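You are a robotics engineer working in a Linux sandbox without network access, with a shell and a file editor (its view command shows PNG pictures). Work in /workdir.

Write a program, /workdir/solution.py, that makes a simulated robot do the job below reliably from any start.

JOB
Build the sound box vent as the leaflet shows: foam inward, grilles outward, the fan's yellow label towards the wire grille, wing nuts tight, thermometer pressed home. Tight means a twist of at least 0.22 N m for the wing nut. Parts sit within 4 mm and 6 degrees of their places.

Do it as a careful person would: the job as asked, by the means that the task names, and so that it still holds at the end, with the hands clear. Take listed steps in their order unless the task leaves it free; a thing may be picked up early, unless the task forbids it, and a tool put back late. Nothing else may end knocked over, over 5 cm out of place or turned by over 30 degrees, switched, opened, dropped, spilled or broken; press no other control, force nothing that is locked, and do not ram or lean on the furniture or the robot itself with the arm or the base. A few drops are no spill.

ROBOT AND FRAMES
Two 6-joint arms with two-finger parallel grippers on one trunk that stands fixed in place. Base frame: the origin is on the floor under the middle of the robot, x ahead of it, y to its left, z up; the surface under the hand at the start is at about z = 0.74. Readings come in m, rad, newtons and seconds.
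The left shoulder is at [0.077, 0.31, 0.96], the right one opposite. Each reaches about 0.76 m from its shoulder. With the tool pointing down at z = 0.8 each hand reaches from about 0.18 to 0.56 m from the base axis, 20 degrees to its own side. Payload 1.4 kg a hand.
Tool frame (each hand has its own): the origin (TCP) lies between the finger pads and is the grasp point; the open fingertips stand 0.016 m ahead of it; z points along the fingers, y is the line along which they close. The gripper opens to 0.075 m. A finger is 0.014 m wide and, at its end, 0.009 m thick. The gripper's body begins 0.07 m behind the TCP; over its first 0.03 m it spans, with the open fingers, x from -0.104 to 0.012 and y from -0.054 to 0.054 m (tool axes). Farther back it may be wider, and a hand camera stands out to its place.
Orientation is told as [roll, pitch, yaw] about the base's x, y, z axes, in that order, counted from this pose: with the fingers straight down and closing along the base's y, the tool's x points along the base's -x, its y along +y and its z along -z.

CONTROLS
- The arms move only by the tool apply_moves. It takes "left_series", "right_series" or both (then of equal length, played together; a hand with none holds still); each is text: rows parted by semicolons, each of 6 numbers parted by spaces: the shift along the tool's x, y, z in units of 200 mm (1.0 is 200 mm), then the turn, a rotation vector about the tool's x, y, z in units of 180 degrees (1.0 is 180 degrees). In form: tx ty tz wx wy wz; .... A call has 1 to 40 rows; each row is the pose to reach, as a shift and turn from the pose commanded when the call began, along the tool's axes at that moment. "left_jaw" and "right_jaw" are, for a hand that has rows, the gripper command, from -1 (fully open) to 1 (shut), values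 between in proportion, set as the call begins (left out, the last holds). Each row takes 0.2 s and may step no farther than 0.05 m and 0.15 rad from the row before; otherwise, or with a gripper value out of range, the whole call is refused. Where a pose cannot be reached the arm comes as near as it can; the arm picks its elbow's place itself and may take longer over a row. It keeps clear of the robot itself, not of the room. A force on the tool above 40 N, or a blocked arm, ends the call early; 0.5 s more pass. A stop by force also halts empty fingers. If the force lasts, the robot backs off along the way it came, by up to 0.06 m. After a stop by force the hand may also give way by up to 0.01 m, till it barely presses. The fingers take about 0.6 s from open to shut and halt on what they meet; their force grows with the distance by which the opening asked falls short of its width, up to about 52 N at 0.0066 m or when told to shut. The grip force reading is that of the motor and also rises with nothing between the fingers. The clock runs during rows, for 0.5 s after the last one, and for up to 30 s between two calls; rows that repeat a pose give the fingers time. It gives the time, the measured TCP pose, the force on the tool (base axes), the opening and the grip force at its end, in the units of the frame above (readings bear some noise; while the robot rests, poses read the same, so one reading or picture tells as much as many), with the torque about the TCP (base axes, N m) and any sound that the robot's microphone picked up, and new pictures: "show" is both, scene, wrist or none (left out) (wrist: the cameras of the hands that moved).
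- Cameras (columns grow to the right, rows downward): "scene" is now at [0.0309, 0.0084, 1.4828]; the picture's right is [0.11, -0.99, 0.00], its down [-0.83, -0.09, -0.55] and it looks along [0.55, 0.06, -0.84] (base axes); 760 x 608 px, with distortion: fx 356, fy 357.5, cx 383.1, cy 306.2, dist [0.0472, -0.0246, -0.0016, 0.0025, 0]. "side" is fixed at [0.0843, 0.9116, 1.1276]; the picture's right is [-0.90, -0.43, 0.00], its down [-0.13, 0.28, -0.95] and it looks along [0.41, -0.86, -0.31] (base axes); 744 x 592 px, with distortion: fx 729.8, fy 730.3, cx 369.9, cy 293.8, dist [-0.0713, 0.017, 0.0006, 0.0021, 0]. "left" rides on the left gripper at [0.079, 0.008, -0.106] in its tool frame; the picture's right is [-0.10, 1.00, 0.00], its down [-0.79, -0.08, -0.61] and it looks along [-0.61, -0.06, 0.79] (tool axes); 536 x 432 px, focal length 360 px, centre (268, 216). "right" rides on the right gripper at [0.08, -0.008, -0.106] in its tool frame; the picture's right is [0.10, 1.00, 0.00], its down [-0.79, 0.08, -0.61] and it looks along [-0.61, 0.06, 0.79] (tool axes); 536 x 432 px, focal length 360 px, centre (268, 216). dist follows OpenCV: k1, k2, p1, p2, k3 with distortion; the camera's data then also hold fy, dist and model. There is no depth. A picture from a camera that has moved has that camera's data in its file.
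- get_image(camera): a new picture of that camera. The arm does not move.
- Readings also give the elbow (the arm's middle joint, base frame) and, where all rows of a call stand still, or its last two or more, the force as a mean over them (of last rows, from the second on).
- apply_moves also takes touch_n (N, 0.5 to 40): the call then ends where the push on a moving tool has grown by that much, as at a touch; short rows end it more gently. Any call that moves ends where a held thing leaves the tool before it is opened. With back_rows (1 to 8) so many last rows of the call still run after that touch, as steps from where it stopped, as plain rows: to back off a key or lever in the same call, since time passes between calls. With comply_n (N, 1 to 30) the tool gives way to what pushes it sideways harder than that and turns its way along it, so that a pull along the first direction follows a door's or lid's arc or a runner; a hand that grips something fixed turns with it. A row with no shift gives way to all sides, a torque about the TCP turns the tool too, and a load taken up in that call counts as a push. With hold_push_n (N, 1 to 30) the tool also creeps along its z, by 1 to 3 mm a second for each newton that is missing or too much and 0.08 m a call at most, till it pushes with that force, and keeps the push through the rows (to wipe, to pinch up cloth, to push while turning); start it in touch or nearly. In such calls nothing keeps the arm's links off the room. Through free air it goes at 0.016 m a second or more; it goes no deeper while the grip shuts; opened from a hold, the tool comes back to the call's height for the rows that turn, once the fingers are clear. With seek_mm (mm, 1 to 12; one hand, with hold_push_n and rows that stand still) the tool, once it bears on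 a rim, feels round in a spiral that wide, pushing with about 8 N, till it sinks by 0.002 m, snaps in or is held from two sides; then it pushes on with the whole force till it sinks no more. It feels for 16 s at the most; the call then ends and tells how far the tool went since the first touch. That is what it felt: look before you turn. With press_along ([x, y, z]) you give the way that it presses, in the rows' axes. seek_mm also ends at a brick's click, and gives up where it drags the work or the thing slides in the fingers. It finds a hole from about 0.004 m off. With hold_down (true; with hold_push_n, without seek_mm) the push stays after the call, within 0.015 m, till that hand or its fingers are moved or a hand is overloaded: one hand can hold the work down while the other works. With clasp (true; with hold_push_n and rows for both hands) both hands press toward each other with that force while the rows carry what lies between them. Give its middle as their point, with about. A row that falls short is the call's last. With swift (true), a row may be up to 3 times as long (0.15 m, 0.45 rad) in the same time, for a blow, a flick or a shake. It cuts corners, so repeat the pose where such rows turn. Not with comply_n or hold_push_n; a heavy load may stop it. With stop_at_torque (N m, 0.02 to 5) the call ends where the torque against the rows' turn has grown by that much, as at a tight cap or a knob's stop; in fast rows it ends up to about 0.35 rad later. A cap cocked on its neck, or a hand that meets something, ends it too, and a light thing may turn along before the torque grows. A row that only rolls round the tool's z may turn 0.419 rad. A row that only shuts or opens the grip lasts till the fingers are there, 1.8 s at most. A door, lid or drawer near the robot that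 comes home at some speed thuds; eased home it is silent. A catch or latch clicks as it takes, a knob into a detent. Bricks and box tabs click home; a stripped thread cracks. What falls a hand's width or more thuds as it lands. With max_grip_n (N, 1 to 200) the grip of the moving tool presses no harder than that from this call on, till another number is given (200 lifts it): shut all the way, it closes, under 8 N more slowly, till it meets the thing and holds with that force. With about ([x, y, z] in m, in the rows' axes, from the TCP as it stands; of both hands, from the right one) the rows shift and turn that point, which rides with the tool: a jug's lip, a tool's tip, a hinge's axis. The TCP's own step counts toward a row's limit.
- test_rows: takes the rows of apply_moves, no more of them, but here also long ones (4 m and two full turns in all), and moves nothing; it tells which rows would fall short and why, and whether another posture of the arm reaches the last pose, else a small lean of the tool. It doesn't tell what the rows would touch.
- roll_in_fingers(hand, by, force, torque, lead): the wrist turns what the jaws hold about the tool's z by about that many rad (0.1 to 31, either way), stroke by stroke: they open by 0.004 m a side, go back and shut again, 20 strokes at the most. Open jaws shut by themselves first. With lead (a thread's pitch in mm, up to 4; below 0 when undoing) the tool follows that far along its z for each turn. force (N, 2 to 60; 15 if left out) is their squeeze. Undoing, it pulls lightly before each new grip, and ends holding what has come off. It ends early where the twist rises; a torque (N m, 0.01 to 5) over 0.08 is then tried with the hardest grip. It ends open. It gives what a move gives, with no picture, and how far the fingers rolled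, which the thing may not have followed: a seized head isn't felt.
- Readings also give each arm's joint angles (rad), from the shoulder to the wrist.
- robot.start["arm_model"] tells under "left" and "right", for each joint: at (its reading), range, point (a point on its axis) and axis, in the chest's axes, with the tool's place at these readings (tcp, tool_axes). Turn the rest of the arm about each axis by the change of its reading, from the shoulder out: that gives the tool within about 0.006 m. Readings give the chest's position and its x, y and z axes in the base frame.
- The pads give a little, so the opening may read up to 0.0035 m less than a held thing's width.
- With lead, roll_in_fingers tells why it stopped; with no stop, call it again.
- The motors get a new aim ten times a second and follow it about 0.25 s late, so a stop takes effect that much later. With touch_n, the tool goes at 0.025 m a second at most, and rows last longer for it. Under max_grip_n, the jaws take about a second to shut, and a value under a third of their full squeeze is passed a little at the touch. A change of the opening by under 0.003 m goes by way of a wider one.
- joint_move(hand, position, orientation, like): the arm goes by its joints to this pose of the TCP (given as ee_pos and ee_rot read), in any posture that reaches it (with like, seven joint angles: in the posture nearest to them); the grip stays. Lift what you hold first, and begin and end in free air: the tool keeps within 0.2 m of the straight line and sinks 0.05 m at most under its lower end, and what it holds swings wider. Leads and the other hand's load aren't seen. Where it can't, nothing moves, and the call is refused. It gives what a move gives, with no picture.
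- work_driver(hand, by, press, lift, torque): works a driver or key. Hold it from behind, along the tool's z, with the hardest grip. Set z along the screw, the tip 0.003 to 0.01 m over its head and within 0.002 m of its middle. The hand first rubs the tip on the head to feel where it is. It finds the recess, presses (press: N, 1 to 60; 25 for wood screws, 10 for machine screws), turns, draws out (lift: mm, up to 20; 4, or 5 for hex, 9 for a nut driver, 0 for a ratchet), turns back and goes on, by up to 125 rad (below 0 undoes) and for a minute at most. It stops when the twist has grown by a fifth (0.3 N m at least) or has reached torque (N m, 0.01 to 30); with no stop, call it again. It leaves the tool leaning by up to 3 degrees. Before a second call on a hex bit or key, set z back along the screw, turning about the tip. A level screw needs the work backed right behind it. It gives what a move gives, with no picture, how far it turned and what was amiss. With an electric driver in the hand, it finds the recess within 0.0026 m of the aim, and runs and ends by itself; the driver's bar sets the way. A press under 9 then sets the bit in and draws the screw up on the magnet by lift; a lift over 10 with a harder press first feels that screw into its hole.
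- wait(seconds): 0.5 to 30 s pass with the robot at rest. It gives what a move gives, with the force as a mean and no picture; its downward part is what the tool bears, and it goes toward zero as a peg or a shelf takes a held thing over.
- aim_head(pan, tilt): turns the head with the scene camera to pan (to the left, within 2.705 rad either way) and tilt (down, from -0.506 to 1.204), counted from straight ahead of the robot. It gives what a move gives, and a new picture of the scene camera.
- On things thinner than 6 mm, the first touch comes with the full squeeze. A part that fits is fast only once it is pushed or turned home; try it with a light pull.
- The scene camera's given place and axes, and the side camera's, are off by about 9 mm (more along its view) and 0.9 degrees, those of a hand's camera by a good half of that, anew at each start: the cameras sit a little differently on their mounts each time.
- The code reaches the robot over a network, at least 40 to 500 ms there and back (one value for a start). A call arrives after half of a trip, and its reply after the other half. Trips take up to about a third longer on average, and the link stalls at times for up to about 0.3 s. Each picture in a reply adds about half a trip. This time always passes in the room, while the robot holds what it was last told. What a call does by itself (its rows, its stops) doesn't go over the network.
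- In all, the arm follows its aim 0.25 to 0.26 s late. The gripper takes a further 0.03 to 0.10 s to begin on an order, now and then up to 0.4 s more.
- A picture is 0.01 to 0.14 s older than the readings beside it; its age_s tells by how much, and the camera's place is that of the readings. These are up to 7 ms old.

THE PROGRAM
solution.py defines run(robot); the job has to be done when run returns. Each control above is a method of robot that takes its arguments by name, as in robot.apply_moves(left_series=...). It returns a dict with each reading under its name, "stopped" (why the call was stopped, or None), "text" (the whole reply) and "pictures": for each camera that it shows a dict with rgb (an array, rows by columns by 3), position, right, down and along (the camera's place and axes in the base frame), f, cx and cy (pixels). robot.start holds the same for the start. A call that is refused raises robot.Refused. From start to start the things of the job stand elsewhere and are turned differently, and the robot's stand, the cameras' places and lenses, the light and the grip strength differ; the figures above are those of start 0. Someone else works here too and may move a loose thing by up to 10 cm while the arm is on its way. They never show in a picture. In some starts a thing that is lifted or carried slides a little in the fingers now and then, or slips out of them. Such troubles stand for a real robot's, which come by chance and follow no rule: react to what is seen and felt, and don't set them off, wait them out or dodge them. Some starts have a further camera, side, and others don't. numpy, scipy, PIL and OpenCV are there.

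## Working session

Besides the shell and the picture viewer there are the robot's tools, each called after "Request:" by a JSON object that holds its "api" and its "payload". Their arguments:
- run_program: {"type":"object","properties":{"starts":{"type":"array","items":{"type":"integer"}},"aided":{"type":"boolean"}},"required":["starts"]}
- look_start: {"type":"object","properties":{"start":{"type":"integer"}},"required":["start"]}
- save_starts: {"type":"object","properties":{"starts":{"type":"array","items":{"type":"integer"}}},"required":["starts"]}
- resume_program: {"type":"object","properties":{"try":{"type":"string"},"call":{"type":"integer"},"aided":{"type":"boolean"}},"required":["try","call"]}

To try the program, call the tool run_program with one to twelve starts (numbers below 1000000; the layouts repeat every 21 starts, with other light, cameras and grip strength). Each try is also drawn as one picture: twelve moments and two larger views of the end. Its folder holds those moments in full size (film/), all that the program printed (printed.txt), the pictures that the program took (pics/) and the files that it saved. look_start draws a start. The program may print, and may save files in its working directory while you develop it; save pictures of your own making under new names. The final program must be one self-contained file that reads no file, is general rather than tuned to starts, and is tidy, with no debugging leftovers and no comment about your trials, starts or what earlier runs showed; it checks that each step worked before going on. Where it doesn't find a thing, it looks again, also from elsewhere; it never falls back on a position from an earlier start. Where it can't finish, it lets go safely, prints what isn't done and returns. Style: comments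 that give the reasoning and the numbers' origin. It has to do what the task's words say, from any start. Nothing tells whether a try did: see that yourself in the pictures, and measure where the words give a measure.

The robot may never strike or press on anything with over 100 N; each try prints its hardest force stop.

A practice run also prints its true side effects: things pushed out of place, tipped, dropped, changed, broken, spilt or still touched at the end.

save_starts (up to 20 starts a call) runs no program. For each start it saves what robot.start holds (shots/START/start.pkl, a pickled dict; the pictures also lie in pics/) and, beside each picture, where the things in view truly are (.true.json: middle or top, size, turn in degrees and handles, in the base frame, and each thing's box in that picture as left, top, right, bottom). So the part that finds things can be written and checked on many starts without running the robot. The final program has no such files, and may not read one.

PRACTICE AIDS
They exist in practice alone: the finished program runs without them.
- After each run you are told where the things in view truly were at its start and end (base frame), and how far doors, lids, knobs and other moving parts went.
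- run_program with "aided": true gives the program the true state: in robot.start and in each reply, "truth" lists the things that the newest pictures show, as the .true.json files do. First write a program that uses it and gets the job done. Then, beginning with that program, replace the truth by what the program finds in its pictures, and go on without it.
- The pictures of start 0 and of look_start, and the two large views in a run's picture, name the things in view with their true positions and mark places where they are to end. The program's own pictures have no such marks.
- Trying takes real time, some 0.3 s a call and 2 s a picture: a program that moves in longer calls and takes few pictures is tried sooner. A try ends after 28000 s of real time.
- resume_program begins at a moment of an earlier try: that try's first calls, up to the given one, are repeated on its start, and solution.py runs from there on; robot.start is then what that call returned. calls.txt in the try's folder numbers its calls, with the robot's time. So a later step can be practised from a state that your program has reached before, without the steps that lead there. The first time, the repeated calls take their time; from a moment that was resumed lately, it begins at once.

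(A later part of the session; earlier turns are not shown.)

```bash
cd /workdir; cat dev/k2.py; cat dev/k5.py
```

```text
# ---------------------------------------------------------------------------------------------
# The kit, measured from pictures (mm). A panel's origin is the middle of its shoulder, with x along it,
# z up and its marked side (grille, foam or label) towards +y; so a seated panel's origin lies on its board.

TABLE_Z = 0.74
TALL, TAB, LID = 85, 11, 9
STUDS = [(x, y) for x in (-138, 138) for y in (-73, 73)]
STUD_TOP = 116


def slot(x, y, long, wide, across=False):
    a, b = (wide, long) if across else (long, wide)
    return box(SLOT, (x - a / 2, x + a / 2), (y - b / 2, y + b / 2), (-1, 0.02))


def panel(material, length, tab, *faces, tall=TALL):
    return Shape(box(material, length, 12, (0, tall)), box(material, tab, 12, (-TAB, 0)), *faces)


def wing(side):
    outline = [(5, 3), (5, 8.6), (9.6, 17.2), (16.8, 17.2), (18.7, 12.2), (15.1, 5.3), (9, 3)]
    return CHROME, np.array([[side * x, y, z] for x, z in outline for y in (-1.8, 1.8)], float)


# Where the leaflet puts each panel on the floor: x, y (mm) and the way its marked side faces (degrees of yaw).
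SEATS = {"baffle": [(-52, 14, 90), (-2, -14, 90), (48, 14, 90)], "fan": [(98, 0, -90)], "filter": [(-100, 0, 90)],
         "louvre": [(-140, 0, 90)], "grille": [(140, 0, -90)], "wall": [(0, 56, 180), (0, -56, 0)]}
# How the kit comes on its rack, whose shallow slots hold it 2 mm high, and on its tray.
RACKED = {"filter": [(0, 0, 0, 2)], "louvre": [(-118, 0, 180, 2)], "grille": [(118, 0, 180, 2)],
          "wall": [(0, 115, 0, 2), (0, 170, 0, 2)]}
RACK_BAFFLES = [(x, 57.3, 0, 2) for x in (-105.7, 0, 105.7)]
ON_TRAY = {kind: [(x, y, 0) for y in (82.5, 27.5, -27.5, -82.5)] for kind, x in (("buffer", -75), ("nut", -15))}
PROBE_HOLE = (72, 0)

SHAPES = {
    "floor": Shape(box(WOOD, 320, 170, (-18, 0)), slot(98, 0, 82, 27.3, True),
                   *[slot(x, y, 121.3, 13.8) for x, y, _ in SEATS["wall"]],
                   *[slot(x, y, 37.6, 13.6, True) for kind in ("baffle", "filter", "louvre", "grille") for x, y, _ in SEATS[kind]],
                   *[rod(METAL, 5.7, (0, STUD_TOP - 0.5), at, sides=8) for at in STUDS]),
    "lid": Shape(box(WOOD, 320.5, 170.5, (0.5, LID)), box(WOOD, (-49.5, 34.5), 20.4, (LID, 29)),
                 *[rod(HOLE, 8.2, (8, LID + 0.02), at, sides=8) for at in STUDS], rod(HOLE, 5.6, (8, LID + 0.02), PROBE_HOLE, sides=8)),
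    "rack": Shape(box(WOOD, 332.5, (-25, 197), (-18, 0)), *[slot(x, y, 37.6, 13.6) for x, y, *_ in RACK_BAFFLES]),
    "tray": Shape(box(WOOD, 241, 231, (-37, 0))),
    "baffle": panel(WOOD, 60, 36, *[box(DARK, 58, (6 * side, 10.5 * side), (1, 82.3)) for side in (1, -1)], tall=84.3),
    "filter": panel(BLUE, 88, 36),
    "louvre": panel(WOOD, 88, 36, rod(METAL, 74, (6, 9), (0, 42), 1), rod(OTHER, 63, (-6.02, -5), (0, 42), 1)),
    "grille": panel(WOOD, 88, 36, rod(OTHER, 72, (6, 9), (0, 42), 1), rod(OTHER, 63, (-6.02, -5), (0, 42), 1)),
    "wall": panel(WOOD, 292, 120, box(DARK, 286, (6, 10.4), (0.5, 83))),
    "fan": Shape(box(DARK, 79.8, 24.9, (-12, 67.8)), rod(YELLOW, 32, (11, 12.47), (0, 28), 1)),
    "buffer": Shape(rod(DARK, 22, (0, 8))),
    "nut": Shape(rod(CHROME, 14, (0, 9), sides=12), wing(1), wing(-1)),
    "thermometer": Shape(rod(CHROME, 39.5, (0, 11.3), sides=20), rod(DIAL, 37, (10.5, 11.32)), rod(CHROME, 4.9, (-30, 0), sides=8)),
    "leaflet": Shape(box(PAPER, 4, 414, (0, 302))),
}
LEAFLET_LEAN = 26.6 * DEG


def place(x, y, yaw=0, z=0):
    return flat_pose(x * MM, y * MM, z * MM, yaw * DEG)


# ---------------------------------------------------------------------------------------------
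# Choosing grips, hands and places to regrip.

X, Y, Z = np.eye(3)
# The corners of a fingertip, in the tool's axes (mm).
TIP = np.array([[8.3, 0, 15.6], [-4.2, 0, 15.6], [-11.1, 0, 9.3]])
BEAM = Shape(box(OTHER, 30, 30, 30))
Grip = collections.namedtuple("Grip", "pose width cost skew", defaults=[0.0])


def pinch(point, across, toward, depth=0.0):
    """The tool's pose (from mm) closing along `across`, the fingers pointing along `toward`,
    with the point that far ahead of the TCP."""
    return pose((point - depth * toward) * MM, np.stack([np.cross(across, toward), across, toward], -1))


def slant(degrees, way=X):
    """Straight down, leant towards a level direction."""
    return way * math.sin(degrees * DEG) - Z * math.cos(degrees * DEG)


def tip_pinch(across, tilt, above=1.5):
    """A pinch of a small thing that stands on its origin, the fingertips that far (mm) above its base."""
    T = pinch(np.zeros(3), across, slant(tilt, np.cross(Z, across)))
    tips = carry(T, TIP * MM)
    return pose(-tips[:2].mean(0) * [1, 1, 0] + (above * MM - tips[:, 2].min()) * Z) @ T


def heading(degrees):
    return turn(2, degrees * DEG) @ X


@functools.cache
def grips(kind, dragging=False):
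    """The ways to hold a thing, in its own axes, as arrays. The cost says how little a way is liked."""
    low, high = SHAPES[kind].corners.min(0) / MM, SHAPES[kind].corners.max(0) / MM
    ways = []
    for flip, tilt in itertools.product((1, -1), range(-80, 81, 8)):
        lean = (tilt / 45) ** 2
        if kind in SEATS:
            # By an edge, deep enough for the whole pad (it ends 10 mm behind the TCP): the top, or else an end or the foot.
            y, width, end = (low[1] + high[1]) / 2, high[1] - low[1], high[0] - 11
            for x in range(-96, 97, 12) if kind == "wall" else (-end, 0, end):
                ways.append((pinch(np.array([x, y, high[2] - 12]), flip * Y, slant(tilt)), width, lean + abs(x) / (150 if kind == "wall" else 80)))
            if abs(tilt) <= 48 and tilt % 16 == 0:
                for x, z, a in [(side * end, z, -90 * side) for side in (1, -1) for z in (13, 43)] + [(0, 10, 180)]:
                    ways.append((pinch(np.array([x, y, z]), flip * Y, slant(a + tilt)), width, lean + 1))
        if kind == "lid" and not dragging and abs(tilt) <= 48:
            ways += [(pinch(np.array([-3, 0, z]), flip * Y, slant(tilt)), 20.4, lean + (z - 28) / 5) for z in (28, 32)]
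        if abs(tilt) > 40:
            continue
        if kind == "baffle":
            # Across its width, which is the only way when it lies flat.
            for z, side in itertools.product((43, 72), (-88, 0, 88)):
                ways.append((pinch(z * Z, flip * X, slant(side + tilt, Y), 8), 60, 1.5))
        if kind in ("filter", "louvre", "grille"):
            # Lying flat, these are narrow enough for the fingers only across the tab.
            ways += [(pinch(-8 * Z, flip * X, slant(side + tilt, Y), 11), 36, 2.5) for side in (-88, 88)]
        if kind == "floor":
            # By the web between a wall's slot and the board's edge.
            ways += [(pinch(y * Y + 9 * Z, flip * Y, slant(tilt)), 22.1, lean) for y in (-74, 74)]
        if kind == "lid" and dragging:
            # Leaning across the handle, one fingertip at its foot and the other over its far edge.
            for roll in range(-21, 22, 3):
                R = turn(0, roll * DEG)
                width = 20.4 * R[1, 1] + 19 * abs(R[2, 1])
                tips = np.array([-3, 0, 10]) - np.sign(roll) * (10.2 * Y - width / 2 * R @ Y)
                ways.append((pinch(tips, flip * R @ Y, R @ slant(tilt), 15), width, 3 * lean + abs(roll) / 15))
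        if kind == "buffer":
            ways += [(tip_pinch(flip * heading(a), tilt), 22, lean) for a in range(0, 180, 20)]
        if kind == "nut":
            # By the hub, the wings standing out between the fingers, and high enough to clear the buffer in the end.
            ways.append((tip_pinch(flip * Y, tilt, 3), 14, 3 * lean))
        if kind == "thermometer":
            for a in range(0, 180, 30):
                across = flip * heading(a)
                for side in (0, 88, 180, -88):
                    toward = slant(side + tilt, np.cross(Z, across))
                    ways += [(pinch(5.6 * Z, across, toward, depth), 39.5, lean / 4 + depth / 20) for depth in (4, 10)]
                    # The stem will do to fetch it by.
                    ways += [(pinch(-17 * Z, across, toward, 10), 4.9, 1.5)] * (side != 0 and tilt % 16 == 0)
                # Or the dial between face and back, the fingertips stopping short of the stem.
                if tilt % 16 == 0:
                    ways += [(pinch(5.6 * Z + 13 * across, face * Z, -turn(2, tilt * DEG) @ across, 9), 11.3, 1) for face in (1, -1)]
    poses, widths, costs = map(np.array, zip(*ways))
    return Grip(poses, widths * MM, costs)


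class Seat:
    """A place for a thing: a pose on a parent; how deep the thing sinks in after its first touch; how far
    aside (along its y) it comes down; and how far (rad) the hand must be able to turn it there."""

    def __init__(self, parent, T, depth=0.0, aside=0.0, twist=0.0, cost=0.0):
        self.parent, self.T, self.depth, self.aside, self.twist, self.cost = parent, T, depth, aside, twist, cost

    @property
    def pose(self):
        return self.parent.pose @ self.T


def opening_for(width, skew=0.0):
    return np.minimum(width + 0.014 + 0.04 * np.abs(np.sin(skew)), OPENING)


def skewed(thing, T, angle):
    """Tool poses turned on the spot: about the vertical, or about the lid's handle, since the lid has room only to tilt."""
    axis = thing.pose[:3, 0] if thing.name == "lid" else Z
    return pose(T[..., :3, 3], Rotation.from_rotvec(angle * axis).as_matrix() @ T[..., :3, :3])


def hover(shape, T, obstacles):
    """How far a thing must rise from T to be 12 mm above whatever stands within 20 mm of it."""
    heights = np.arange(0.012, 0.2, 0.004)
    room = clearance(boxes([(up(heights) @ T, shape)]), obstacles, 0.02)
    return next((h for k, h in enumerate(heights) if (room[k:] >= np.minimum(0.02, 0.0115 + heights[k:] - h)).all()), 0.2)


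def rise(thing, T, tool):
    """How far the tool must rise for its fingertips to be 15 mm above the thing at T (the floor's studs aside)."""
    corners = thing.shape.corners[:8 if thing.name == "floor" else None]
    return np.maximum(carry(T, corners)[..., 2].max(-1)[..., None] + 0.031 - tool[..., 2, 3], 0.02)


def strain(room):
    """The cost of a posture by the room (rad) it leaves to the joints' ends, which corrections will need."""
    safe = np.maximum(room, 0.01)
    return np.where(room > 0.01, (0.035 / safe) ** 2 + 0.02 / safe, np.inf)


class Planner:
    """Finds the hand, the grip and the stops on the way that bring a thing to one of its goals."""

    def __init__(self, room, thing, holder=None, dragging=False, variety=0.0):
        self.room, self.thing, self.holder, self.dragging = room, thing, holder, dragging
        self.arms, self.around = list(room.rig.arms.values()), room.obstacles([thing])
        ways = grips(thing.name, dragging)
        ways = ways.pose, ways.width, ways.cost + variety * room.world.random.uniform(size=len(ways.cost))
        if holder:
            ways = (np.concatenate([[v], rest]) for v, rest in zip((inv(thing.pose) @ holder.pose, holder.width, 0), ways))
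        self.ways, self.skews = Grip(*ways), {}

    def widen(self):
        """For a thing that lies awkwardly, add the best few of many grips that are strewn about the usual ones."""
        usual, random, count = self.ways, self.room.world.random, 12000
        k = random.integers(len(usual.cost), size=count)
        poses = usual.pose[k] @ nudge(random.uniform(-1, 1, (count, 6)) * [0.012, 0, 0.01, 0, 9 * DEG, 0])
        # The thing must have its full width between the pads at a point 8 mm from their ends.
        pads = poses[:, :3, 3] + 0.0075 * poses[:, :3, 2] + np.array([[[1]], [[-1]]]) * poses[:, :3, 1] * (usual.width[k, None] / 2 - 0.001)
        tools = self.thing.pose @ poses
        near = np.max([arm.solve(skewed(self.thing, tools, a))[1] for arm in self.arms for a in (-0.4, 0, 0.4)], 0) > 0.01
        ok = np.flatnonzero((self.thing.shape.distance(pads) < 0).all(0) & near & (tools[:, 2, 2] < 0))[:500]
        self.ways = Grip(poses[ok], usual.width[k[ok]], np.minimum(usual.cost[k[ok]], 2) + 2)
        cost = np.min([self.costs(arm, None, True) for arm in self.arms], 0) if len(ok) else np.zeros(0)
        best = np.argsort(cost)[:min(60, np.isfinite(cost).sum())]
        self.ways = Grip(*(np.concatenate([old, new[best]]) for old, new in zip(usual[:3], self.ways)))
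        return self

    def grip(self, number, arm=None):
        return Grip(*(v[number] for v in self.ways[:3]), self.skews[arm][number] if arm in self.skews else 0.0)

    def costs(self, arm, seat, exact):
        """The cost of each grip at a seat (None: where the thing is), by reach and (exact) by clearance.
        A thing that stands free may be taken askew, since the closing pads turn it square."""
        if seat or self.thing.parent or self.dragging or self.thing.name in ("buffer", "nut"):
            return self.square_costs(arm, seat, exact)
        angles = np.array([0, 12, -12, 24, -24, 36, -36][:3 if abs(self.thing.pose[2, 2]) < 0.9 else None]) * DEG / (1 + 2 * (self.thing.name == "lid"))
        cost = np.array([self.square_costs(arm, None, exact, a) + 5 * abs(a) + 0.7 * bool(a) for a in angles])
        self.skews[arm] = angles[cost.argmin(0)]
        return cost.min(0)

    def square_costs(self, arm, seat, exact, skew=0.0):
        thing, ways = self.thing, self.ways
        present = (np.arange(len(ways.cost)) == 0) & bool(self.holder)
        if self.holder and not seat:
            return np.where(present & (arm is self.holder), 0, np.inf)
        place = seat.pose if seat else thing.pose
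        tools = skewed(thing, place @ ways.pose, skew)
        lift = rise(thing, place, tools)
        (low, room), (high, more) = arm.solve(tools), arm.solve(up(lift) @ tools)
        room, fine = np.minimum(room, more), 0.0
        if exact and not self.dragging:
            # Clear of all around it: a must on the way down to a seat, and welcome on the way up.
            top, more = arm.solve(up(np.maximum(lift, hover(thing.shape, place, self.around))) @ tools)
            high = np.where(more[:, None] > 0.01, top, high)
            room, fine = (np.minimum(room, more), 0.0) if seat else (room, 2.0 * (more <= 0.01))
        if seat and seat.depth:
            # A leaning hand aims less well, and its camera sees less of the place.
            fine += 25 * (1 + tools[:, 2, 2]) ** 2
        if seat and seat.twist:
            turned = place @ pose(R=turn(2, np.linspace(-0.05, 1, 8) * seat.twist))[:, None] @ ways.pose
            room = np.minimum(room, arm.solve(up(0.02) @ turned)[1].min(0))
            # A hand that leans by more than 8 degrees wrenches at what it turns; a regrip is better than that.
            fine += 250 * (1 + tools[:, 2, 2])
        cost = np.where((tools[:, 2, 2] < 0.1) & ~(present & (arm is not self.holder)), strain(room) + fine, np.inf)
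        ok = np.flatnonzero(np.isfinite(cost))
        if exact and len(ok):
            opening = opening_for(ways.width[ok], skew)
            spare = np.min([clearance(arm.boxes(q[ok], opening), self.around, 0.02) for q in (low, (low + high) / 2, high)], 0)
            if not self.dragging:
                own = clearance(arm.boxes(low[ok], opening), boxes([(place, thing.shape)]), 0.02)
                spare = np.where((own > 0.001 * bool(skew)) | present[ok], spare, -1)
            if skew and thing.name != "lid":
                swung = clearance(boxes([(np.vstack([[place], tools[ok] @ inv(ways.pose[ok])]) + up(0.006) - up(0), thing.shape)]), self.around)
                spare = np.where(swung[1:] > min(swung[0] - 0.004, 0.002), spare, -1)
            cost[ok] += np.where(spare > 0, 0.003 / (np.abs(spare) + 0.001), np.inf)
            if not seat:
                # From above the thing, the hand's camera should see it past its neighbours.
                eye = (up(lift) @ tools @ arm.camera.read)[ok, :3, 3]
                beam = [(pose(eye + part * (tools[ok, :3, 3] - eye)), BEAM) for part in (0.15, 0.3, 0.45)]
                cost[ok] += 4 * (clearance(boxes(beam), self.around, 0.005) < 0)
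        return cost

    def leg(self, goals, rests=(), dearest=1e3):
        """The first leg (arm, grip, seat) of the cheapest way, putting the thing down on the rests to regrip
        where need be. Clearance, which takes long, is reckoned only for the places that the best way uses."""
        seats = [None, *goals, *rests]
        fees = np.array([np.inf] + [seat.cost for seat in seats[1:]])
        # Until it is reckoned, clearance is taken to cost as much as a gap of 2 mm.
        cost = np.array([[self.costs(arm, seat, False) + 1 for seat in seats] for arm in self.arms])
        checked = set()
        while True:
            to_go = np.where(np.arange(len(seats)) <= len(goals), 0, np.inf)
            for _ in range(3):
                arriving = cost + (to_go + fees)[:, None]
                total = cost + (arriving.min(1) + self.ways.cost + 2)[:, None]
                to_go = np.minimum(to_go, total.min((0, 2)))
            if total[:, 0].min() > dearest:
                return None
            legs, at = [], 0
            while not 0 < at <= len(goals):
                a, g = np.unravel_index(total[:, at].argmin(), total[:, at].shape)
                legs.append((a, g, at, at := arriving[a, :, g].argmin()))
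            unchecked = {(a, p) for a, _, *ends in legs for p in ends} - checked
            if not unchecked:
                a, g, _, p = legs[0]
                say("  plan", self.thing.name, [(self.arms[a].name, self.ways.pose[g, :3, 3] * 1e3, self.ways.pose[g, :3, 2], seats[p].parent.name + "%.0f,%.0f,%.0f" % (*seats[p].pose[:2, 3] * 1e3, yaw_of(seats[p].pose) / DEG)) for a, g, _, p in legs], total[:, 0].min(), len(checked), self.grip(g, self.arms[a]).skew / DEG)
                return self.arms[a], self.grip(g, self.arms[a]), seats[p]
            for a, p in unchecked:
                cost[a, p] = self.costs(self.arms[a], seats[p], True)
            checked |= unchecked

    def meeting(self, goals):
        """A hand-over on the way to a goal: the giver and its grip, the taker and its grip, and the thing's pose in the air."""
        arms, ways, random = self.arms, self.ways, self.room.world.random
        first = np.array([self.costs(arm, None, True) for arm in arms]) + ways.cost
        last = np.min([[self.costs(arm, seat, True) for arm in arms] for seat in goals], 0) + ways.cost
        pairs = []
        for a, g in np.argwhere(first < np.sort(first.ravel())[min(60, first.size - 1)]):
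            h = np.flatnonzero(np.isfinite(last[1 - a]))
            giving = boxes(arms[a].parts(ways.pose[g], opening_for(ways.width[g])))
            spare = np.min([clearance(boxes(arms[1 - a].parts(ways.pose[h] @ up(-back), opening_for(ways.width[h]))), giving, 0.02)
                            for back in (0, 0.02)], 0)
            pairs += [(first[a, g] + last[1 - a, k] + 0.01 / s, a, g, k) for k, s in zip(h, spare) if s > 0.003]
        airs = pose(random.uniform([0.27, -0.15, 0.9], [0.45, 0.15, 1.1], (6000, 3)), Rotation.random(6000, random).as_matrix())
        for _, a, g, h in sorted(pairs)[:40]:
            (q, room), (p, more) = [arm.solve(airs @ ways.pose[k] @ up(np.array([[0], [-0.06]]))) for arm, k in ((arms[a], g), (arms[1 - a], h))]
            room = np.minimum(room, more).min(0)
            for k in np.argsort(-room)[:12]:
                giving, taking = arms[a].boxes(q[:1, k], ways.width[g]), arms[1 - a].boxes(p[:, k], opening_for(ways.width[h]))
                if room[k] > 0.15 and min(clearance(both, self.around).min() for both in (giving, taking)) > 0.03 \
                        and (clearance(taking, (giving[0][0], giving[1])) > [0.002, 0.025]).all():
                    say("  meeting", arms[a].name, ways.pose[g, :3, 1:3].T, ways.pose[h, :3, 1:3].T, airs[k, :3, 3] * 1e3, room[k], q[0, k] / DEG, p[0, k] / DEG)
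                    return arms[a], self.grip(g, arms[a]), arms[1 - a], self.grip(h), airs[k]
        return None
```

```bash
cd /workdir; cat > dev/strip.py <<'EOF'
"""Build the final solution from k0..k7, without logging."""
import ast, re, sys, builtins, symtable
src = ''.join(open(f'/workdir/dev/k{n}.py').read() for n in range(8))
lines = src.split('\n'); drop = set()
for node in ast.walk(ast.parse(src)):
    if isinstance(node, ast.Expr) and isinstance(node.value, ast.Call) and getattr(node.value.func, 'id', '') in ('say', 'snap', 'tell'):
        drop |= set(range(node.lineno - 1, node.end_lineno))
drop |= {k for k, l in enumerate(lines) if '# DEV' in l}
out = '\n'.join(l for k, l in enumerate(lines) if k not in drop)
exec(open('/workdir/dev/strip_subs.py').read())
for a, b in SUBS:
    assert out.count(a) >= 1, a
    out = out.replace(a, b)
out = out.rstrip('\n') + '\n'
tree = ast.parse(out)
open(sys.argv[1], 'w').write(out)
# leftovers
top = symtable.symtable(out, 'x', 'exec'); glob = {s.get_name() for s in top.get_symbols() if s.is_assigned() or s.is_imported() or s.is_namespace()}
def walk(t):
    for s in t.get_symbols():
        if s.is_global() and s.is_referenced() and s.get_name() not in glob and not hasattr(builtins, s.get_name()): print('undefined', t.get_name(), s.get_name())
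    for c in t.get_children(): walk(c)
walk(top)
loads = {n.id for n in ast.walk(tree) if isinstance(n, ast.Name) and isinstance(n.ctx, ast.Load)}
print('unused globals', sorted(glob - loads))
for f in ast.walk(tree):
    if isinstance(f, ast.FunctionDef):
        st = {n.id for n in ast.walk(f) if isinstance(n, ast.Name) and isinstance(n.ctx, ast.Store)} | {h.name for h in ast.walk(f) if isinstance(h, ast.ExceptHandler) and h.name} | {a.arg for a in f.args.args}
        ld = {n.id for n in ast.walk(f) if isinstance(n, ast.Name) and isinstance(n.ctx, ast.Load)}
        un = st - ld - {'_', 'self'}
        if un: print('unused in', f.name, f.lineno, un)
        for h in ast.walk(f):
            if isinstance(h, ast.ExceptHandler) and h.name and h.name not in {n.id for n in ast.walk(h) if isinstance(n, ast.Name)}: print('unused except', f.name, h.lineno)
ast_ = {n.attr for n in ast.walk(tree) if isinstance(n, ast.Attribute) and isinstance(n.ctx, ast.Store)}
ald = {n.attr for n in ast.walk(tree) if isinstance(n, ast.Attribute) and isinstance(n.ctx, ast.Load)}
print('attributes never read', sorted(ast_ - ald))
meth = {m.name for c in ast.walk(tree) if isinstance(c, ast.ClassDef) for m in c.body if isinstance(m, ast.FunctionDef)}
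print('methods never used', sorted(m for m in meth - ald if not m.startswith('__')))
print(len(out.split('\n')), 'lines; longest', max(map(len, out.split('\n'))))
EOF
echo "SUBS = []" > dev/strip_subs.py; python dev/strip.py tmp/final.py; grep -n "note\b\|\.last\|dips\|robot\.n\|traceback" tmp/final.py; sed -n 1,40p dev/k0.py
```

```text
unused globals ['_']
unused in slopes 440 {'C'}
unused in glance 1648 {'fingers'}
unused in sight_held 1689 {'merit'}
unused in wind 2421 {'trouble'}
unused except wind 2439
unused in thermometer 2472 {'trouble'}
unused except thermometer 2483
attributes never read []
methods never used []
2555 lines; longest 159
1288:        eye, dips = picture.camera.pose[:3, 3], []
1295:            dips.append(1 - np.percentile(red, 4) / np.median(red) if shows.mean() > 0.8 else 0.2)
1296:        if dips[1] > dips[0] + 0.12:
1298:        return abs(dips[1] - dips[0]) > 0.12
2219:    def note(self, sigma):
2231:        self.note(SEATED)
2451:                winder.note(SEATED)
2461:        winder.note(SEATED)
2469:        winder.note(SEATED)
import collections
import contextlib
import functools
import itertools
import math

import cv2
import numpy as np
from scipy.spatial import ConvexHull
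from scipy.spatial.transform import Rotation

DEG = math.pi / 180
DOWN = np.diag([-1.0, 1.0, -1.0])
SIDE = {"left": 1.0, "right": -1.0}


def unit(v):
    v = np.asarray(v, float)
    return v / np.maximum(np.linalg.norm(v, axis=-1, keepdims=True), 1e-12)


def turn(axis, angle):
    """Rotation matrices about a coordinate axis (0, 1, 2), for any array of angles."""
    angle = np.asarray(angle, float)
    i, j = (axis + 1) % 3, (axis + 2) % 3
    R = np.zeros(angle.shape + (3, 3))
    R[..., axis, axis] = 1
    R[..., i, i] = R[..., j, j] = np.cos(angle)
    R[..., j, i] = np.sin(angle)
    R[..., i, j] = -R[..., j, i]
    return R


def rotvec(R):
    return Rotation.from_matrix(R).as_rotvec()


def pose(p=(0, 0, 0), R=None):
    p = np.asarray(p, float)
    R = np.eye(3) if R is None else np.asarray(R, float)
```

```bash
cd /workdir; cat dev/k4.py; cat dev/mock.py
```

```text
# ---------------------------------------------------------------------------------------------
# Finding the things.

def sweep(attitudes, spots, yaws):
    """Every attitude (a pose at the table's origin), at every spot (x, y), turned by every yaw."""
    turned = (pose(R=turn(2, np.asarray(yaws, float)))[:, None] @ np.array(attitudes)).reshape(-1, 4, 4)
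    return (pose(np.insert(np.asarray(spots, float), 2, 0, axis=1))[:, None] @ turned).reshape(-1, 4, 4)


def patch(middle, radius, step):
    line = np.arange(-round(radius / step), round(radius / step) + 1) * step
    grid = np.stack(np.meshgrid(line, line), -1).reshape(-1, 2)
    return grid[np.linalg.norm(grid, axis=1) <= radius + 1e-6] + middle[:2]


def resting(shape, R, level):
    """The pose with attitude R at which a shape's lowest corner lies at the given level."""
    return pose([0, 0, level - (shape.corners @ R.T)[:, 2].min()], R)


# How things can come to lie, other than upright: turns about their x and y axes (degrees).
FACE_DOWN, FACE_UP, ON_END, ON_OTHER_END = (-90, 0), (90, 0), (0, 90), (0, -90)
LYING = dict(baffle=[FACE_UP, ON_END], filter=[FACE_UP, ON_END], louvre=[FACE_UP, FACE_DOWN, ON_END, ON_OTHER_END],
             grille=[FACE_UP, FACE_DOWN, ON_END, ON_OTHER_END], wall=[FACE_UP, FACE_DOWN], fan=[FACE_UP, FACE_DOWN],
             buffer=[(90, 0)], nut=[(90, 0), (122, 0)], thermometer=[(a, 0) for a in (92, 60, 35, 10, 180)])


def attitudes(kind, level=TABLE_Z, leaning=False):
    """The ways in which a thing can rest on a flat surface, the usual one first; or a panel may also be leaning on something."""
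    if kind == "leaflet":
        return [pose([0, 0, level], turn(1, LEAFLET_LEAN))]
    ways = [(0, 0)] * (kind != "thermometer") + LYING.get(kind, []) + [(a, 0) for a in (-56, -28, 28, 56) if leaning and kind in SEATS]
    return [resting(SHAPES[kind], turn(0, a * DEG) @ turn(1, b * DEG), level) for a, b in ways]


# The table as a half-space, and the plate that carries the arms (measured from the side camera's pictures).
GROUND = Shape(box(GREEN, 4000, 4000, (-200, 0)), box(OTHER, (-100, 158), 1040, (75, 153)))
SEATED = spread(0.4, 0.2, 0.7, 0.6)
NOWHERE = up(-5)
BOARDS = ("rack", "tray", "floor", "lid")
COMES_ON = dict(baffle="rack", fan="tray", thermometer="tray")
# What gives a thing away in a picture: a material, about how high that lies (mm), and how finely to search (mm).
SIGNS = dict(rack=(BLUE, 60, 12), leaflet=(PAPER, 0, 25), tray=(WOOD, 38, 15), floor=(WOOD, 18, 15), lid=(WOOD, 9, 15),
             fan=(DARK, 35, 12), baffle=(DARK, 40, 8), filter=(BLUE, 30, 10), louvre=(WOOD, 20, 12), grille=(WOOD, 20, 12),
             wall=(WOOD, 20, 15), buffer=(DARK, 7, 4), nut=(CHROME, 8, 4), thermometer=(CHROME, 15, 6))


def about(point, axis, degrees):
    return pose(point) @ pose(R=turn(axis, np.array(degrees) * DEG)) @ pose(-point)


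def twins(kind):
    """The turns that leave a thing looking nearly as it did: in a panel's plane, and end for end."""
    centre = SHAPES[kind].centre
    if kind == "leaflet":
        # Its printed lines also pass for its edges, so it is tried farther along them.
        return [flat_pose(0, step * np.array([-2, -1, 1, 2]), 0, 0) for step in (0.025, 0.008)]
    found = [about(centre, 2, (90, 180, 270) if kind == "tray" else (180,))] * (kind in ("tray", "floor", "lid", *SEATS))
    if kind in SEATS and kind != "fan":
        found.insert(0, about(np.array([0, 0, TALL * MM / 2]), 1, (180,) if kind in ("baffle", "wall") else (90, 180, 270)))
    return found


def middle(thing):
    return carry(thing.pose, thing.shape.centre)


def sits(thing, T, within):
    """Whether a thing is that near the pose T; how a round one is turned, or a two-faced one, does not matter."""
    off = gap(T, thing.pose)
    if thing.name in ("baffle", "filter") and T[:3, 1] @ thing.pose[:3, 1] < 0:
        off = gap(T @ place(0, 0, 180), thing.pose)
    if thing.name in ("buffer", "nut", "thermometer"):
        off[3:] = np.linalg.norm(T[:3, 2] - thing.pose[:3, 2]), 0, 0
    return (np.abs(off) < within).all()


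class Room:
    def __init__(self, rig):
        self.rig, self.world, self.things = rig, rig.world, {}
        self.table = Node(self.world, "table", None, up(TABLE_Z))

    def add(self, kind, parent=None, T=None, sigma=None):
        thing = Node(self.world, kind, parent, NOWHERE if T is None else T, sigma, SHAPES[kind])
        # What does not ride on a board has to be seen from close by before it is taken.
        thing.sure = parent is not None
        self.things.setdefault(kind, []).append(thing)
        return thing

    def at_rest(self, without=()):
        return [thing for things in self.things.values() for thing in things
                if thing.name != "leaflet" and not any(node in without for node in thing.line)]

    def obstacles(self, without=(), arm=None):
        """The boxes of the table, of all things but these and what rides on them, and of an arm."""
        frames, half = boxes([(up(TABLE_Z), GROUND)] + [(thing.pose, thing.shape) for thing in self.at_rest(without) + self.things.get("leaflet", [])])
        if arm:
            more = arm.boxes(arm.q)
            frames, half = np.vstack([frames, more[0]]), np.vstack([half, more[1] + 0.01])
        return frames, half

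    def on_level(self, picture, pixels, z):
        origin, rays = picture.camera.pose[:3, 3], picture.rays(np.asarray(pixels, float))
        return (origin + rays * (z - origin[2]) / np.minimum(rays[:, 2:], -1e-3))[:, :2]

    def find_table(self, picture):
        green = cv2.morphologyEx((picture.suits[..., GREEN] > 0.6).astype(np.uint8), cv2.MORPH_OPEN, np.ones((3, 3)))
        _, labels, stats, _ = cv2.connectedComponentsWithStats(cv2.dilate(green, np.ones((25, 25))))
        # The rim is drawn in by 5 px (12 mm), about what the camera's own error may put it out by.
        green = cv2.erode(green, np.ones((11, 11))) * (labels == 1 + stats[1:, cv2.CC_STAT_AREA].argmax())
        pixels = np.argwhere(green)[::3, ::-1]
        rim = cv2.approxPolyDP(cv2.convexHull(pixels.astype(np.int32)), 2, True)[:, 0]
        self.rim = picture.rays(rim.astype(float)) @ picture.camera.pose[:3, :3]
        self.place_table()

    def place_table(self):
        """Lay the rim on the table's plane, by what is now known of the head camera's pose."""
        eye, rays = self.rig.head.pose[:3, 3], self.rim @ self.rig.head.pose[:3, :3].T
        self.outline = (eye + rays * (TABLE_Z - eye[2]) / np.minimum(rays[:, 2:], -1e-3))[:, :2]
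        corners = np.array([[x, y, z] for x, y in self.outline / MM for z in (-30, 0)], float)
        self.table.shape = Shape((GREEN, corners))

    def on_table(self, spots, margin):
        """Which of the spots lie that far within the table's rim."""
        sides = self.table.shape.planes[np.abs(self.table.shape.planes[:, 2]) < 0.5]
        return (spots[..., :2] @ sides[:, :2].T + sides[:, 3]).max(-1) < -margin

    def ground(self, spots, without=None):
        """The height of the table, or of the board that lies there, at each spot."""
        level = np.full(len(spots), TABLE_Z)
        for board in self.at_rest([without]):
            if board.name in BOARDS:
                corners = board.shape.corners[:8]
                local = carry(inv(board.pose), np.insert(spots, 2, board.pose[2, 3], axis=1))[:, :2]
                over = ((local > corners.min(0)[:2]) & (local < corners.max(0)[:2])).all(1)
                level = np.where(over, np.maximum(level, board.pose[2, 3] + corners[:, 2].max()), level)
        return level

    def slots(self, kind):
        """The slots, as (board, pose on it), in which a panel of this kind can stand."""
        rack, floor = self.things["rack"][0], self.things["floor"][0]
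        if kind == "wall":
            found = [(rack, at) for at in RACKED[kind]] + [(floor, at) for at in SEATS[kind]]
        elif kind == "fan":
            found = [(floor, at) for at in SEATS[kind]]
        else:
            found = [(rack, at) for at in RACK_BAFFLES + RACKED["filter"] + RACKED["louvre"] + RACKED["grille"]]
            found += [(floor, at) for at in SEATS[kind] + [(x, y, 0) for x in (-30, 0, 30) for _, y, _ in SEATS["wall"]]]
        return [(board, place(*at) @ place(0, 0, a)) for board, at in found for a in (0, 180)]

    def odd_spots(self, picture, thing, thorough):
        """Spots on the table under pixels that have the thing's colour and that nothing known accounts for.
        A wooden panel does not stand out on a wooden board, so a thorough search takes no board for an account."""
        material, height, step = SIGNS[thing.name]
        mask = cv2.morphologyEx((picture.suits[..., material] > 0.5).astype(np.uint8), cv2.MORPH_OPEN, np.ones((3, 3)))
        pixels, found = np.argwhere(mask)[:, ::-1], []
        hidden = [node for node in self.world.nodes if thing in node.line or node.name in BOARDS and thorough and material == WOOD]
        levels = np.unique(self.ground(patch(self.outline.mean(0), 0.8, 0.08), thing).round(2))
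        for level in [TABLE_Z] if thing.name in BOARDS + ("leaflet",) else levels:
            z = level + height * MM
            spots = np.unique(np.round(self.on_level(picture, pixels, z) / (step * MM)), axis=0) * step * MM
            spots = spots[self.on_table(spots, -0.005)]
            if thing.name not in BOARDS + ("leaflet",):
                spots = spots[np.abs(self.ground(spots, thing) - level) < 0.007]
            if thing.name == "thermometer":
                # The leaflet is as white as the dial, and its outline is known only roughly.
                leaflet = self.things["leaflet"][0]
                spots = spots[(np.abs(carry(inv(leaflet.pose), np.insert(spots, 2, z, axis=1))[:, :2]) > [0.025, 0.26]).any(1)]
            seen = picture.project(np.insert(spots, 2, z, axis=1))
            known = self.world.cast(picture.camera.pose[:3, 3], picture.rays(seen), hidden)[2]
            found.append(spots[picture.suit(seen, known) < 0.5])
        return np.vstack(found)

    def find(self, picture, thing, near=None, seats=(), avoid=(), effort=0):
        """Find a thing, with what rides on it, anywhere or within 15 cm of a point, but not at the points to avoid.
        It may lie in one of the seats. With more effort, less likely poses are tried too. Returns the match's merit."""
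        kind, shape, spots = thing.name, thing.shape, self.odd_spots(picture, thing, effort > 1 and thing.name in SEATS)
        board, askew = kind in BOARDS + ("leaflet",), effort > 0
        if near is not None:
            spots = np.vstack([spots[np.linalg.norm(spots - near[:2], axis=1) < 0.15], patch(near, 0.01, 0.01)])
        poses = sweep(attitudes(kind, leaning=askew), spots, np.arange(0, 360, 360 if kind == "buffer" and not askew else 7.5 if board else 15) * DEG)
        if not board:
            poses[:, :2, 3] -= carry(poses, shape.centre)[:, :2] - poses[:, :2, 3]
            poses[:, 2, 3] += self.ground(carry(poses, shape.centre)[:, :2], thing) - TABLE_Z
        slots = (self.slots(kind) if kind in SEATS else []) + [(seat.parent, seat.T) for seat in seats]
        likely = np.array([holder.pose @ T for holder, T in slots] + [thing.pose])
        likely = likely[(likely[:, 2, 3] > 0) & (near is None or np.linalg.norm(likely[:, :2, 3] - near[:2], axis=1) < 0.15)]
        poses = np.vstack([poses, likely])
        centres = carry(poses, shape.centre)

        def prior(T):
            """A thing mostly rests in its usual way, best of all in a slot or where it was, and near the board that it comes on."""
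            at, upright = carry(T, shape.centre), T[:, 2, 2]
            known = (np.linalg.norm(at[:, None] - carry(likely, shape.centre), axis=2) < 0.016) & (
                np.abs(np.abs(T[:, None, 2, :3]) - np.abs(likely[:, 2, :3])).max(2) < 0.3) & (upright[:, None] * likely[:, 2, 2] > -0.5)
            sunk = carry(T, shape.corners)[..., 2].min(1) < self.ground(at[:, :2], thing) - 0.006
            bonus = np.where(known.any(1), 0.5, 0.3 * (upright > 0.9) * (kind != "thermometer") - 0.5 * (upright < -0.9) - 0.5 * sunk * (kind in SEATS))
            if kind in COMES_ON and near is None:
                bonus -= np.clip(8 * (np.linalg.norm(at - middle(self.things[COMES_ON[kind]][0]), axis=1) - 0.28), 0, 1)
            return bonus

        # No guess may lie within another thing, or a seated panel would be taken for its lost twin.
        free = np.all([node.shape.distance(carry(inv(node.pose), centres)) > 0.002 for node in self.at_rest([thing]) if not board]
                      + [np.linalg.norm(centres - point, axis=1) > 0.06 for point in avoid] + [centres[:, 2] > 0], 0)
        if not free.any():
            return 0
        riders = {node: node.shape for node in self.at_rest() if node.parent is thing}
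        thing.shape = Shape(*shape.solids, *[solid for node in riders for solid in node.shape.moved(node.T)])
        for node in riders:
            node.shape = None
        sigma = spread(8, 0.3, 0.05, 2.5) if board else spread(0.6 * SIGNS[kind][2], 0.5, 0.3, 8)
        if kind == "thermometer" or askew and not board:
            sigma = spread(0.6 * SIGNS[kind][2], 1 + 60 * shape.radius, 7, 8)
        merit = hunt(self.world, picture, thing, poses[free], sigma, 6 if near is None else 4, prior, twins(kind))
        for node, own in {**riders, thing: shape}.items():
            node.shape = own
        self.read_marks(picture, thing)
        if kind == "thermometer":
            # It is round, so its x axis may as well be level.
            thing.T = thing.T @ flat_pose(0, 0, 0, math.atan2(-thing.pose[2, 0], thing.pose[2, 1]))
        # The thermometer slides in its hole, so it may stand there at any depth.
        fitting = [(holder, T) for holder, T in slots if sits(thing, holder.pose @ T, spread(6, 3 + 20 * (kind == "thermometer"), 5, 8))]
        if fitting:
            thing.put(*fitting[-1], SEATED)
        elif not board:
            # What reaches into another part has most likely borrowed that part's edges.
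            others = boxes([(node.pose, node.shape) for node in self.at_rest([thing]) if node.name not in BOARDS])
            merit -= 1.0 * (clearance(boxes([(thing.pose[None], shape)]), others)[0] < -0.005)
        say("   find", kind, bool(thing.parent), merit, *self.world.note, len(poses), middle(thing) * 1e3, thing.pose[:3, 2], yaw_of(thing.pose) / DEG)
        return merit

    def read_marks(self, picture, thing):
        """Make sure which way round a thing lies whose outline hardly tells. False if the picture does not show it."""
        read = {"fan": self.read_label, "lid": self.read_hole}.get(thing.name)
        return not read or read(picture, thing)

    def read_label(self, picture, fan):
        """Turn the fan's pose round if the colour of its hub says so. False if the hub does not show well."""
        eye = picture.camera.pose[:3, 3]
        facing = unit(eye - middle(fan)) @ fan.pose[:3, 1]
        hub = fan.shape.centre + np.insert(patch(np.zeros(2), 0.009, 0.003), 1, math.copysign(0.0125, facing), axis=1)
        pixels = picture.project(carry(fan.pose, hub))
        shows = picture.inside(pixels) & (self.world.cast(eye, picture.rays(pixels))[1] == self.world.nodes.index(fan))
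        if abs(facing) < 0.3 or shows.mean() < 0.7:
            return False
        if (picture.suit(pixels[shows], YELLOW).mean() > 0.3) != (facing > 0):
            fan.put(fan.parent, fan.T @ place(0, 0, 180), spread(2, 0.5, 0.5, 2), True)
        return True

    def read_hole(self, picture, lid):
        """Turn the lid's pose round if the thermometer's hole shows at its other end. False if that stays unclear."""
        eye, dips = picture.camera.pose[:3, 3], []
        for end in (1, -1):
            spots = carry(lid.pose, np.insert(patch(end * MM * np.array(PROBE_HOLE), 0.008, 0.001), 2, LID * MM, axis=1))
            pixels = picture.project(spots)
            shows = picture.inside(pixels) & (self.world.cast(eye, spots - eye)[0] > 0.99)
            # The hole, an eighth of this patch, takes over 35 % of the wood's red away; grain and noise under 8 %.
            red = picture.rgb[(*np.rint(pixels[shows]).astype(int).T[::-1], 0)]
            dips.append(1 - np.percentile(red, 4) / np.median(red) if shows.mean() > 0.8 else 0.2)
        self.world.dips = dips  # DEV
        if dips[1] > dips[0] + 0.12:
            lid.put(lid.parent, lid.T @ place(0, 0, 180), spread(1.5, 0.3, 0.1, 0.5), True)
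        return abs(dips[1] - dips[0]) > 0.12

    def survey(self, picture):
        """Find all things in the head's picture, the large ones first."""
        self.find_table(picture)
        for kind, contents in (("rack", RACKED), ("leaflet", {}), ("tray", ON_TRAY), ("floor", {}), ("lid", {})):
            board = self.add(kind)
            for name, places in contents.items():
                for at in places:
                    self.add(name, board, place(*at), SEATED if kind == "rack" else spread(1.5, 0.1, 0.1, 2))
            self.find(picture, board)
        for kind in ("fan", "baffle", "baffle", "baffle", "thermometer"):
            merit = self.find(picture, thing := self.add(kind))
        # The thermometer is small and mirrors the table; a weak match would only stand in the way as a phantom.
        if merit < 1.8:
            thing.put(None, NOWHERE @ self.things["tray"][0].pose, np.zeros(6))
# kinematic dry run of the whole job on true layouts: python mock.py verbose layouts...
exec(open('/workdir/dev/lib.py').read()); exec(open('/workdir/dev/truth.py').read())
V=int(sys.argv[1]); _s=say; L=[]
def say(*a):
    if V>1 or 'TROUBLE' in a[0] or V and ('plan' in a[0] or 'meeting' in a[0] or 'elbow' in a[0]): _s(*a)
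import types
def tell(*a): pass
MODE="full"
class R:
    n=0
    def __init__(s,l): s.start=pickle.load(open(f'/workdir/shots/{l}/start.pkl','rb'))
def setq(arm,q,w=None):
    arm.q=np.array(q); arm.command=arm.q.copy()
    if w is not None: arm.width=w
    for node,T in zip(arm.links+[arm.hand],arm_links(arm.name,arm.q)): node.read=T
    for node,side in zip(arm.fingers,(1,-1)): node.read=pose([0,side*arm.width/2,0])
def follow(arm,path,learn=True,jaw=None,**o):
    R.n+=1; R.rows+=len(path)+4
    if jaw is not None: arm.jaw=jaw
    setq(arm,path[-1],jaw if jaw else None if jaw is None else arm.want); return {'stopped':0,'t':0,arm.name+'_wrist_torque':[0,0,1]}
Arm.follow=follow; Arm.relax=lambda a:0
def set_jaw(a,w,**o): a.jaw=w; setq(a,a.q,w or a.want); R.n+=1; R.rows+=6
Arm.set_jaw=set_jaw
_close=Hands.close
def close(s,arm,thing,grip,force=200): arm.want=grip.width; _close(s,arm,thing,grip,force); L.append(thing.name[:3]+arm.name[0].upper())
Hands.close=close
Hands.review=Job.inspect=lambda s:0; Hands.glance=lambda s,*a: types.SimpleNamespace(share=1); Hands.confirm=lambda s,*a: True; Hands.overview=lambda s: None
_find=Room.find; Room.find=lambda s,*a: 3; fit=lambda *a,**k: 1; hunt=lambda *a,**k: 1; World.note=(); Node.share=1
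def locate(s,thing,seats=()):
    thing.sure=True
    arm=s.arms["left" if middle(thing)[1] > 0 else "right"]; s.view(arm,middle(thing),min(0.19 + thing.shape.radius, 0.32))
Hands.locate=locate
TRIES=2; SEED=int(os.environ.get('SEED',0)); ONLY=eval(os.environ.get('ONLY','None'))
TH={0:(.385,-.407,3,None),1:(.432,-.422,0,None),14:(.475,-.62,0,None),2:(.507,-.584,0,None),3:(.555,-.283,1,None),4:(.556,-.447,0,None),5:(.65,-.27,0,None),6:(.685,-.185,0,90),7:(.5,-.58,0,None),8:(.75,-.29,0,90),9:(.55,-.295,0,-90),
 10:(.685,-.19,0,None),11:(.635,-.128,0,0),12:(.64,-.56,0,-90),13:(.342,-.305,1,None),16:(.65,-.23,0,-90),18:(.378,-.55,0,None),19:(.74,-.103,0,180),20:(.383,-.39,0,None)}
def build(l):
    job=Job(R(l)); job.seated={}; job.winders={}; room=job.room; D=layout(l)
    pic=Picture(job.rig.robot.start['pictures']['scene'],job.rig.head); job.rig.head.read=camera_pose(job.rig.robot.start['pictures']['scene']); room.find_table(pic)
    for a in job.arms.values(): setq(a,ik(a.name,park_pose(a.name))[0]); a.camera.T=np.eye(4); o=float(os.environ.get('OFF',0)); a.links[3].T=pose(R=turn(1,o*DEG)); a.root.T=pose([o*.0042,0,0])
    def P(t,z): return flat_pose(*t['centre'][:2],z,t['yaw']*DEG)
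    rack=room.add('rack',None,P(D['blue dust filter'][0],.758)); b=np.array([t['centre'] for t in D['rubber buffer']]); c=b.mean(0); d=b[b[:,1].argmax()]-b[b[:,1].argmin()]
    tray=room.add('tray',None,flat_pose(*c[:2],.778,math.atan2(d[1],d[0])-math.pi/2)@pose([.075,0,0]))
    for board,C in((rack,RACKED),(tray,ON_TRAY)):
        for n,pl in C.items():
            for at in pl: room.add(n,board,place(*at))
    job.floor=room.add('floor',None,P(D['vent floor'][0],.758)); job.lid=room.add('lid',None,P(D['vent lid'][0],.74))
    room.add('leaflet',None,flat_pose(job.lid.pose[0,3]+.115,job.lid.pose[1,3]+.07,.74,0)@pose(R=turn(1,LEAFLET_LEAN)))
    for n,k in(('fan','cooling fan'),('baffle','foam baffle')):
        for t in D[k]:
            T=P(t,0)@pose(R=turn(0,t['tilt']*DEG))@pose(R=turn(2,math.pi*(n=='fan'))); T[:3,3]=t['centre']-T[:3,:3]@SHAPES[n].centre; room.add(n,None,T)
    rnd=np.random.default_rng(l+SEED); at=TH.get(l) or (*(tray.pose@pose([[.17,.06,0],[0,-.17,0],[.21,0,0]][l%3]))[:2,3],0,None)
    for k in range(400):
        T=flat_pose(0,0,0,rnd.uniform(0,7) if at[3] is None else (at[3]+rnd.normal()*25)*DEG)@attitudes('thermometer')[at[2] or SEED%2]; T[:2,3]+=at[:2]-carry(T,SHAPES['thermometer'].centre)[:2]+rnd.normal(size=2)*(.002+k*.0002)
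        if clearance(boxes([(up(.004)@T[None],SHAPES['thermometer'])]),room.obstacles())[0]>-.001: break
    room.add('thermometer',None,T)
    return job
_meet=Planner.meeting
def meeting(s,goals):
    r=_meet(s,goals)
    if not r and V>1:
        for seat in [None]+goals[:2]:
            print('   why',s.thing.name,(seat.pose if seat else s.thing.pose)[:3,3],[[(int(np.isfinite(s.costs(a,seat,e)).sum())) for e in(0,1)] for a in s.arms])
        pass
    return r
class Stop(Exception): pass
Planner.meeting=meeting
_rake=Hands.rake
def rake(s,t): L.append('RAKE'); _rake(s,t)
Hands.rake=rake
Job.read_wings=lambda s,a,w: w.note(SEATED) or True; _ho=Hands.hand_over
def ho(s,*a): L.append('OVER'); _ho(s,*a)
Hands.hand_over=ho
_bring=Hands.bring
def tele(s,thing,goals,finish=None): thing.put(goals[0].parent,goals[0].T,SEATED); thing.sure=True
def upto(l,n):
    job=build(l); Hands.bring=tele
    for k,(_,step) in list(enumerate(job.steps()))[2:n]:
        if k==12: tele(job,job.lid,[Seat(job.floor,place(0,0,0,TALL))])
        elif k>16: job.room.things['nut'][(k-17)%4].put(job.floor,place(*STUDS[(k-17)%4],0,102),SEATED)
        elif k==2:
            try: step()
            except Trouble as e: print('drag',e)
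        else: step()
    Hands.bring=_bring; return job
if __name__=='__main__' and len(sys.argv)>2:
  for l in map(int,sys.argv[2:]):
    R.n=R.rows=0; job=upto(l,ONLY[0] if ONLY else 0); L.clear(); t=time.time(); bad=[]
    for k,(_,step) in list(enumerate(job.steps()))[ONLY[0] if ONLY else 1:ONLY[1] if ONLY else None]:
        saved=job.world.save()
        try: step()
        except (Trouble,Stop,IndexError) as e:
            bad.append((k,str(e)))
            for a in job.arms.values(): a.held=None; setq(a,ik(a.name,park_pose(a.name))[0])
            if 2<k<17:
                job.world.restore(saved); Hands.bring=tele
                tele(job,job.lid,[Seat(job.floor,place(0,0,0,TALL))]) if k==12 else step()
                Hands.bring=_bring
    print(l,' '.join(L),bad,'calls',R.n,'rows',R.rows,'cpu %.0f'%(time.time()-t),flush=True)
```

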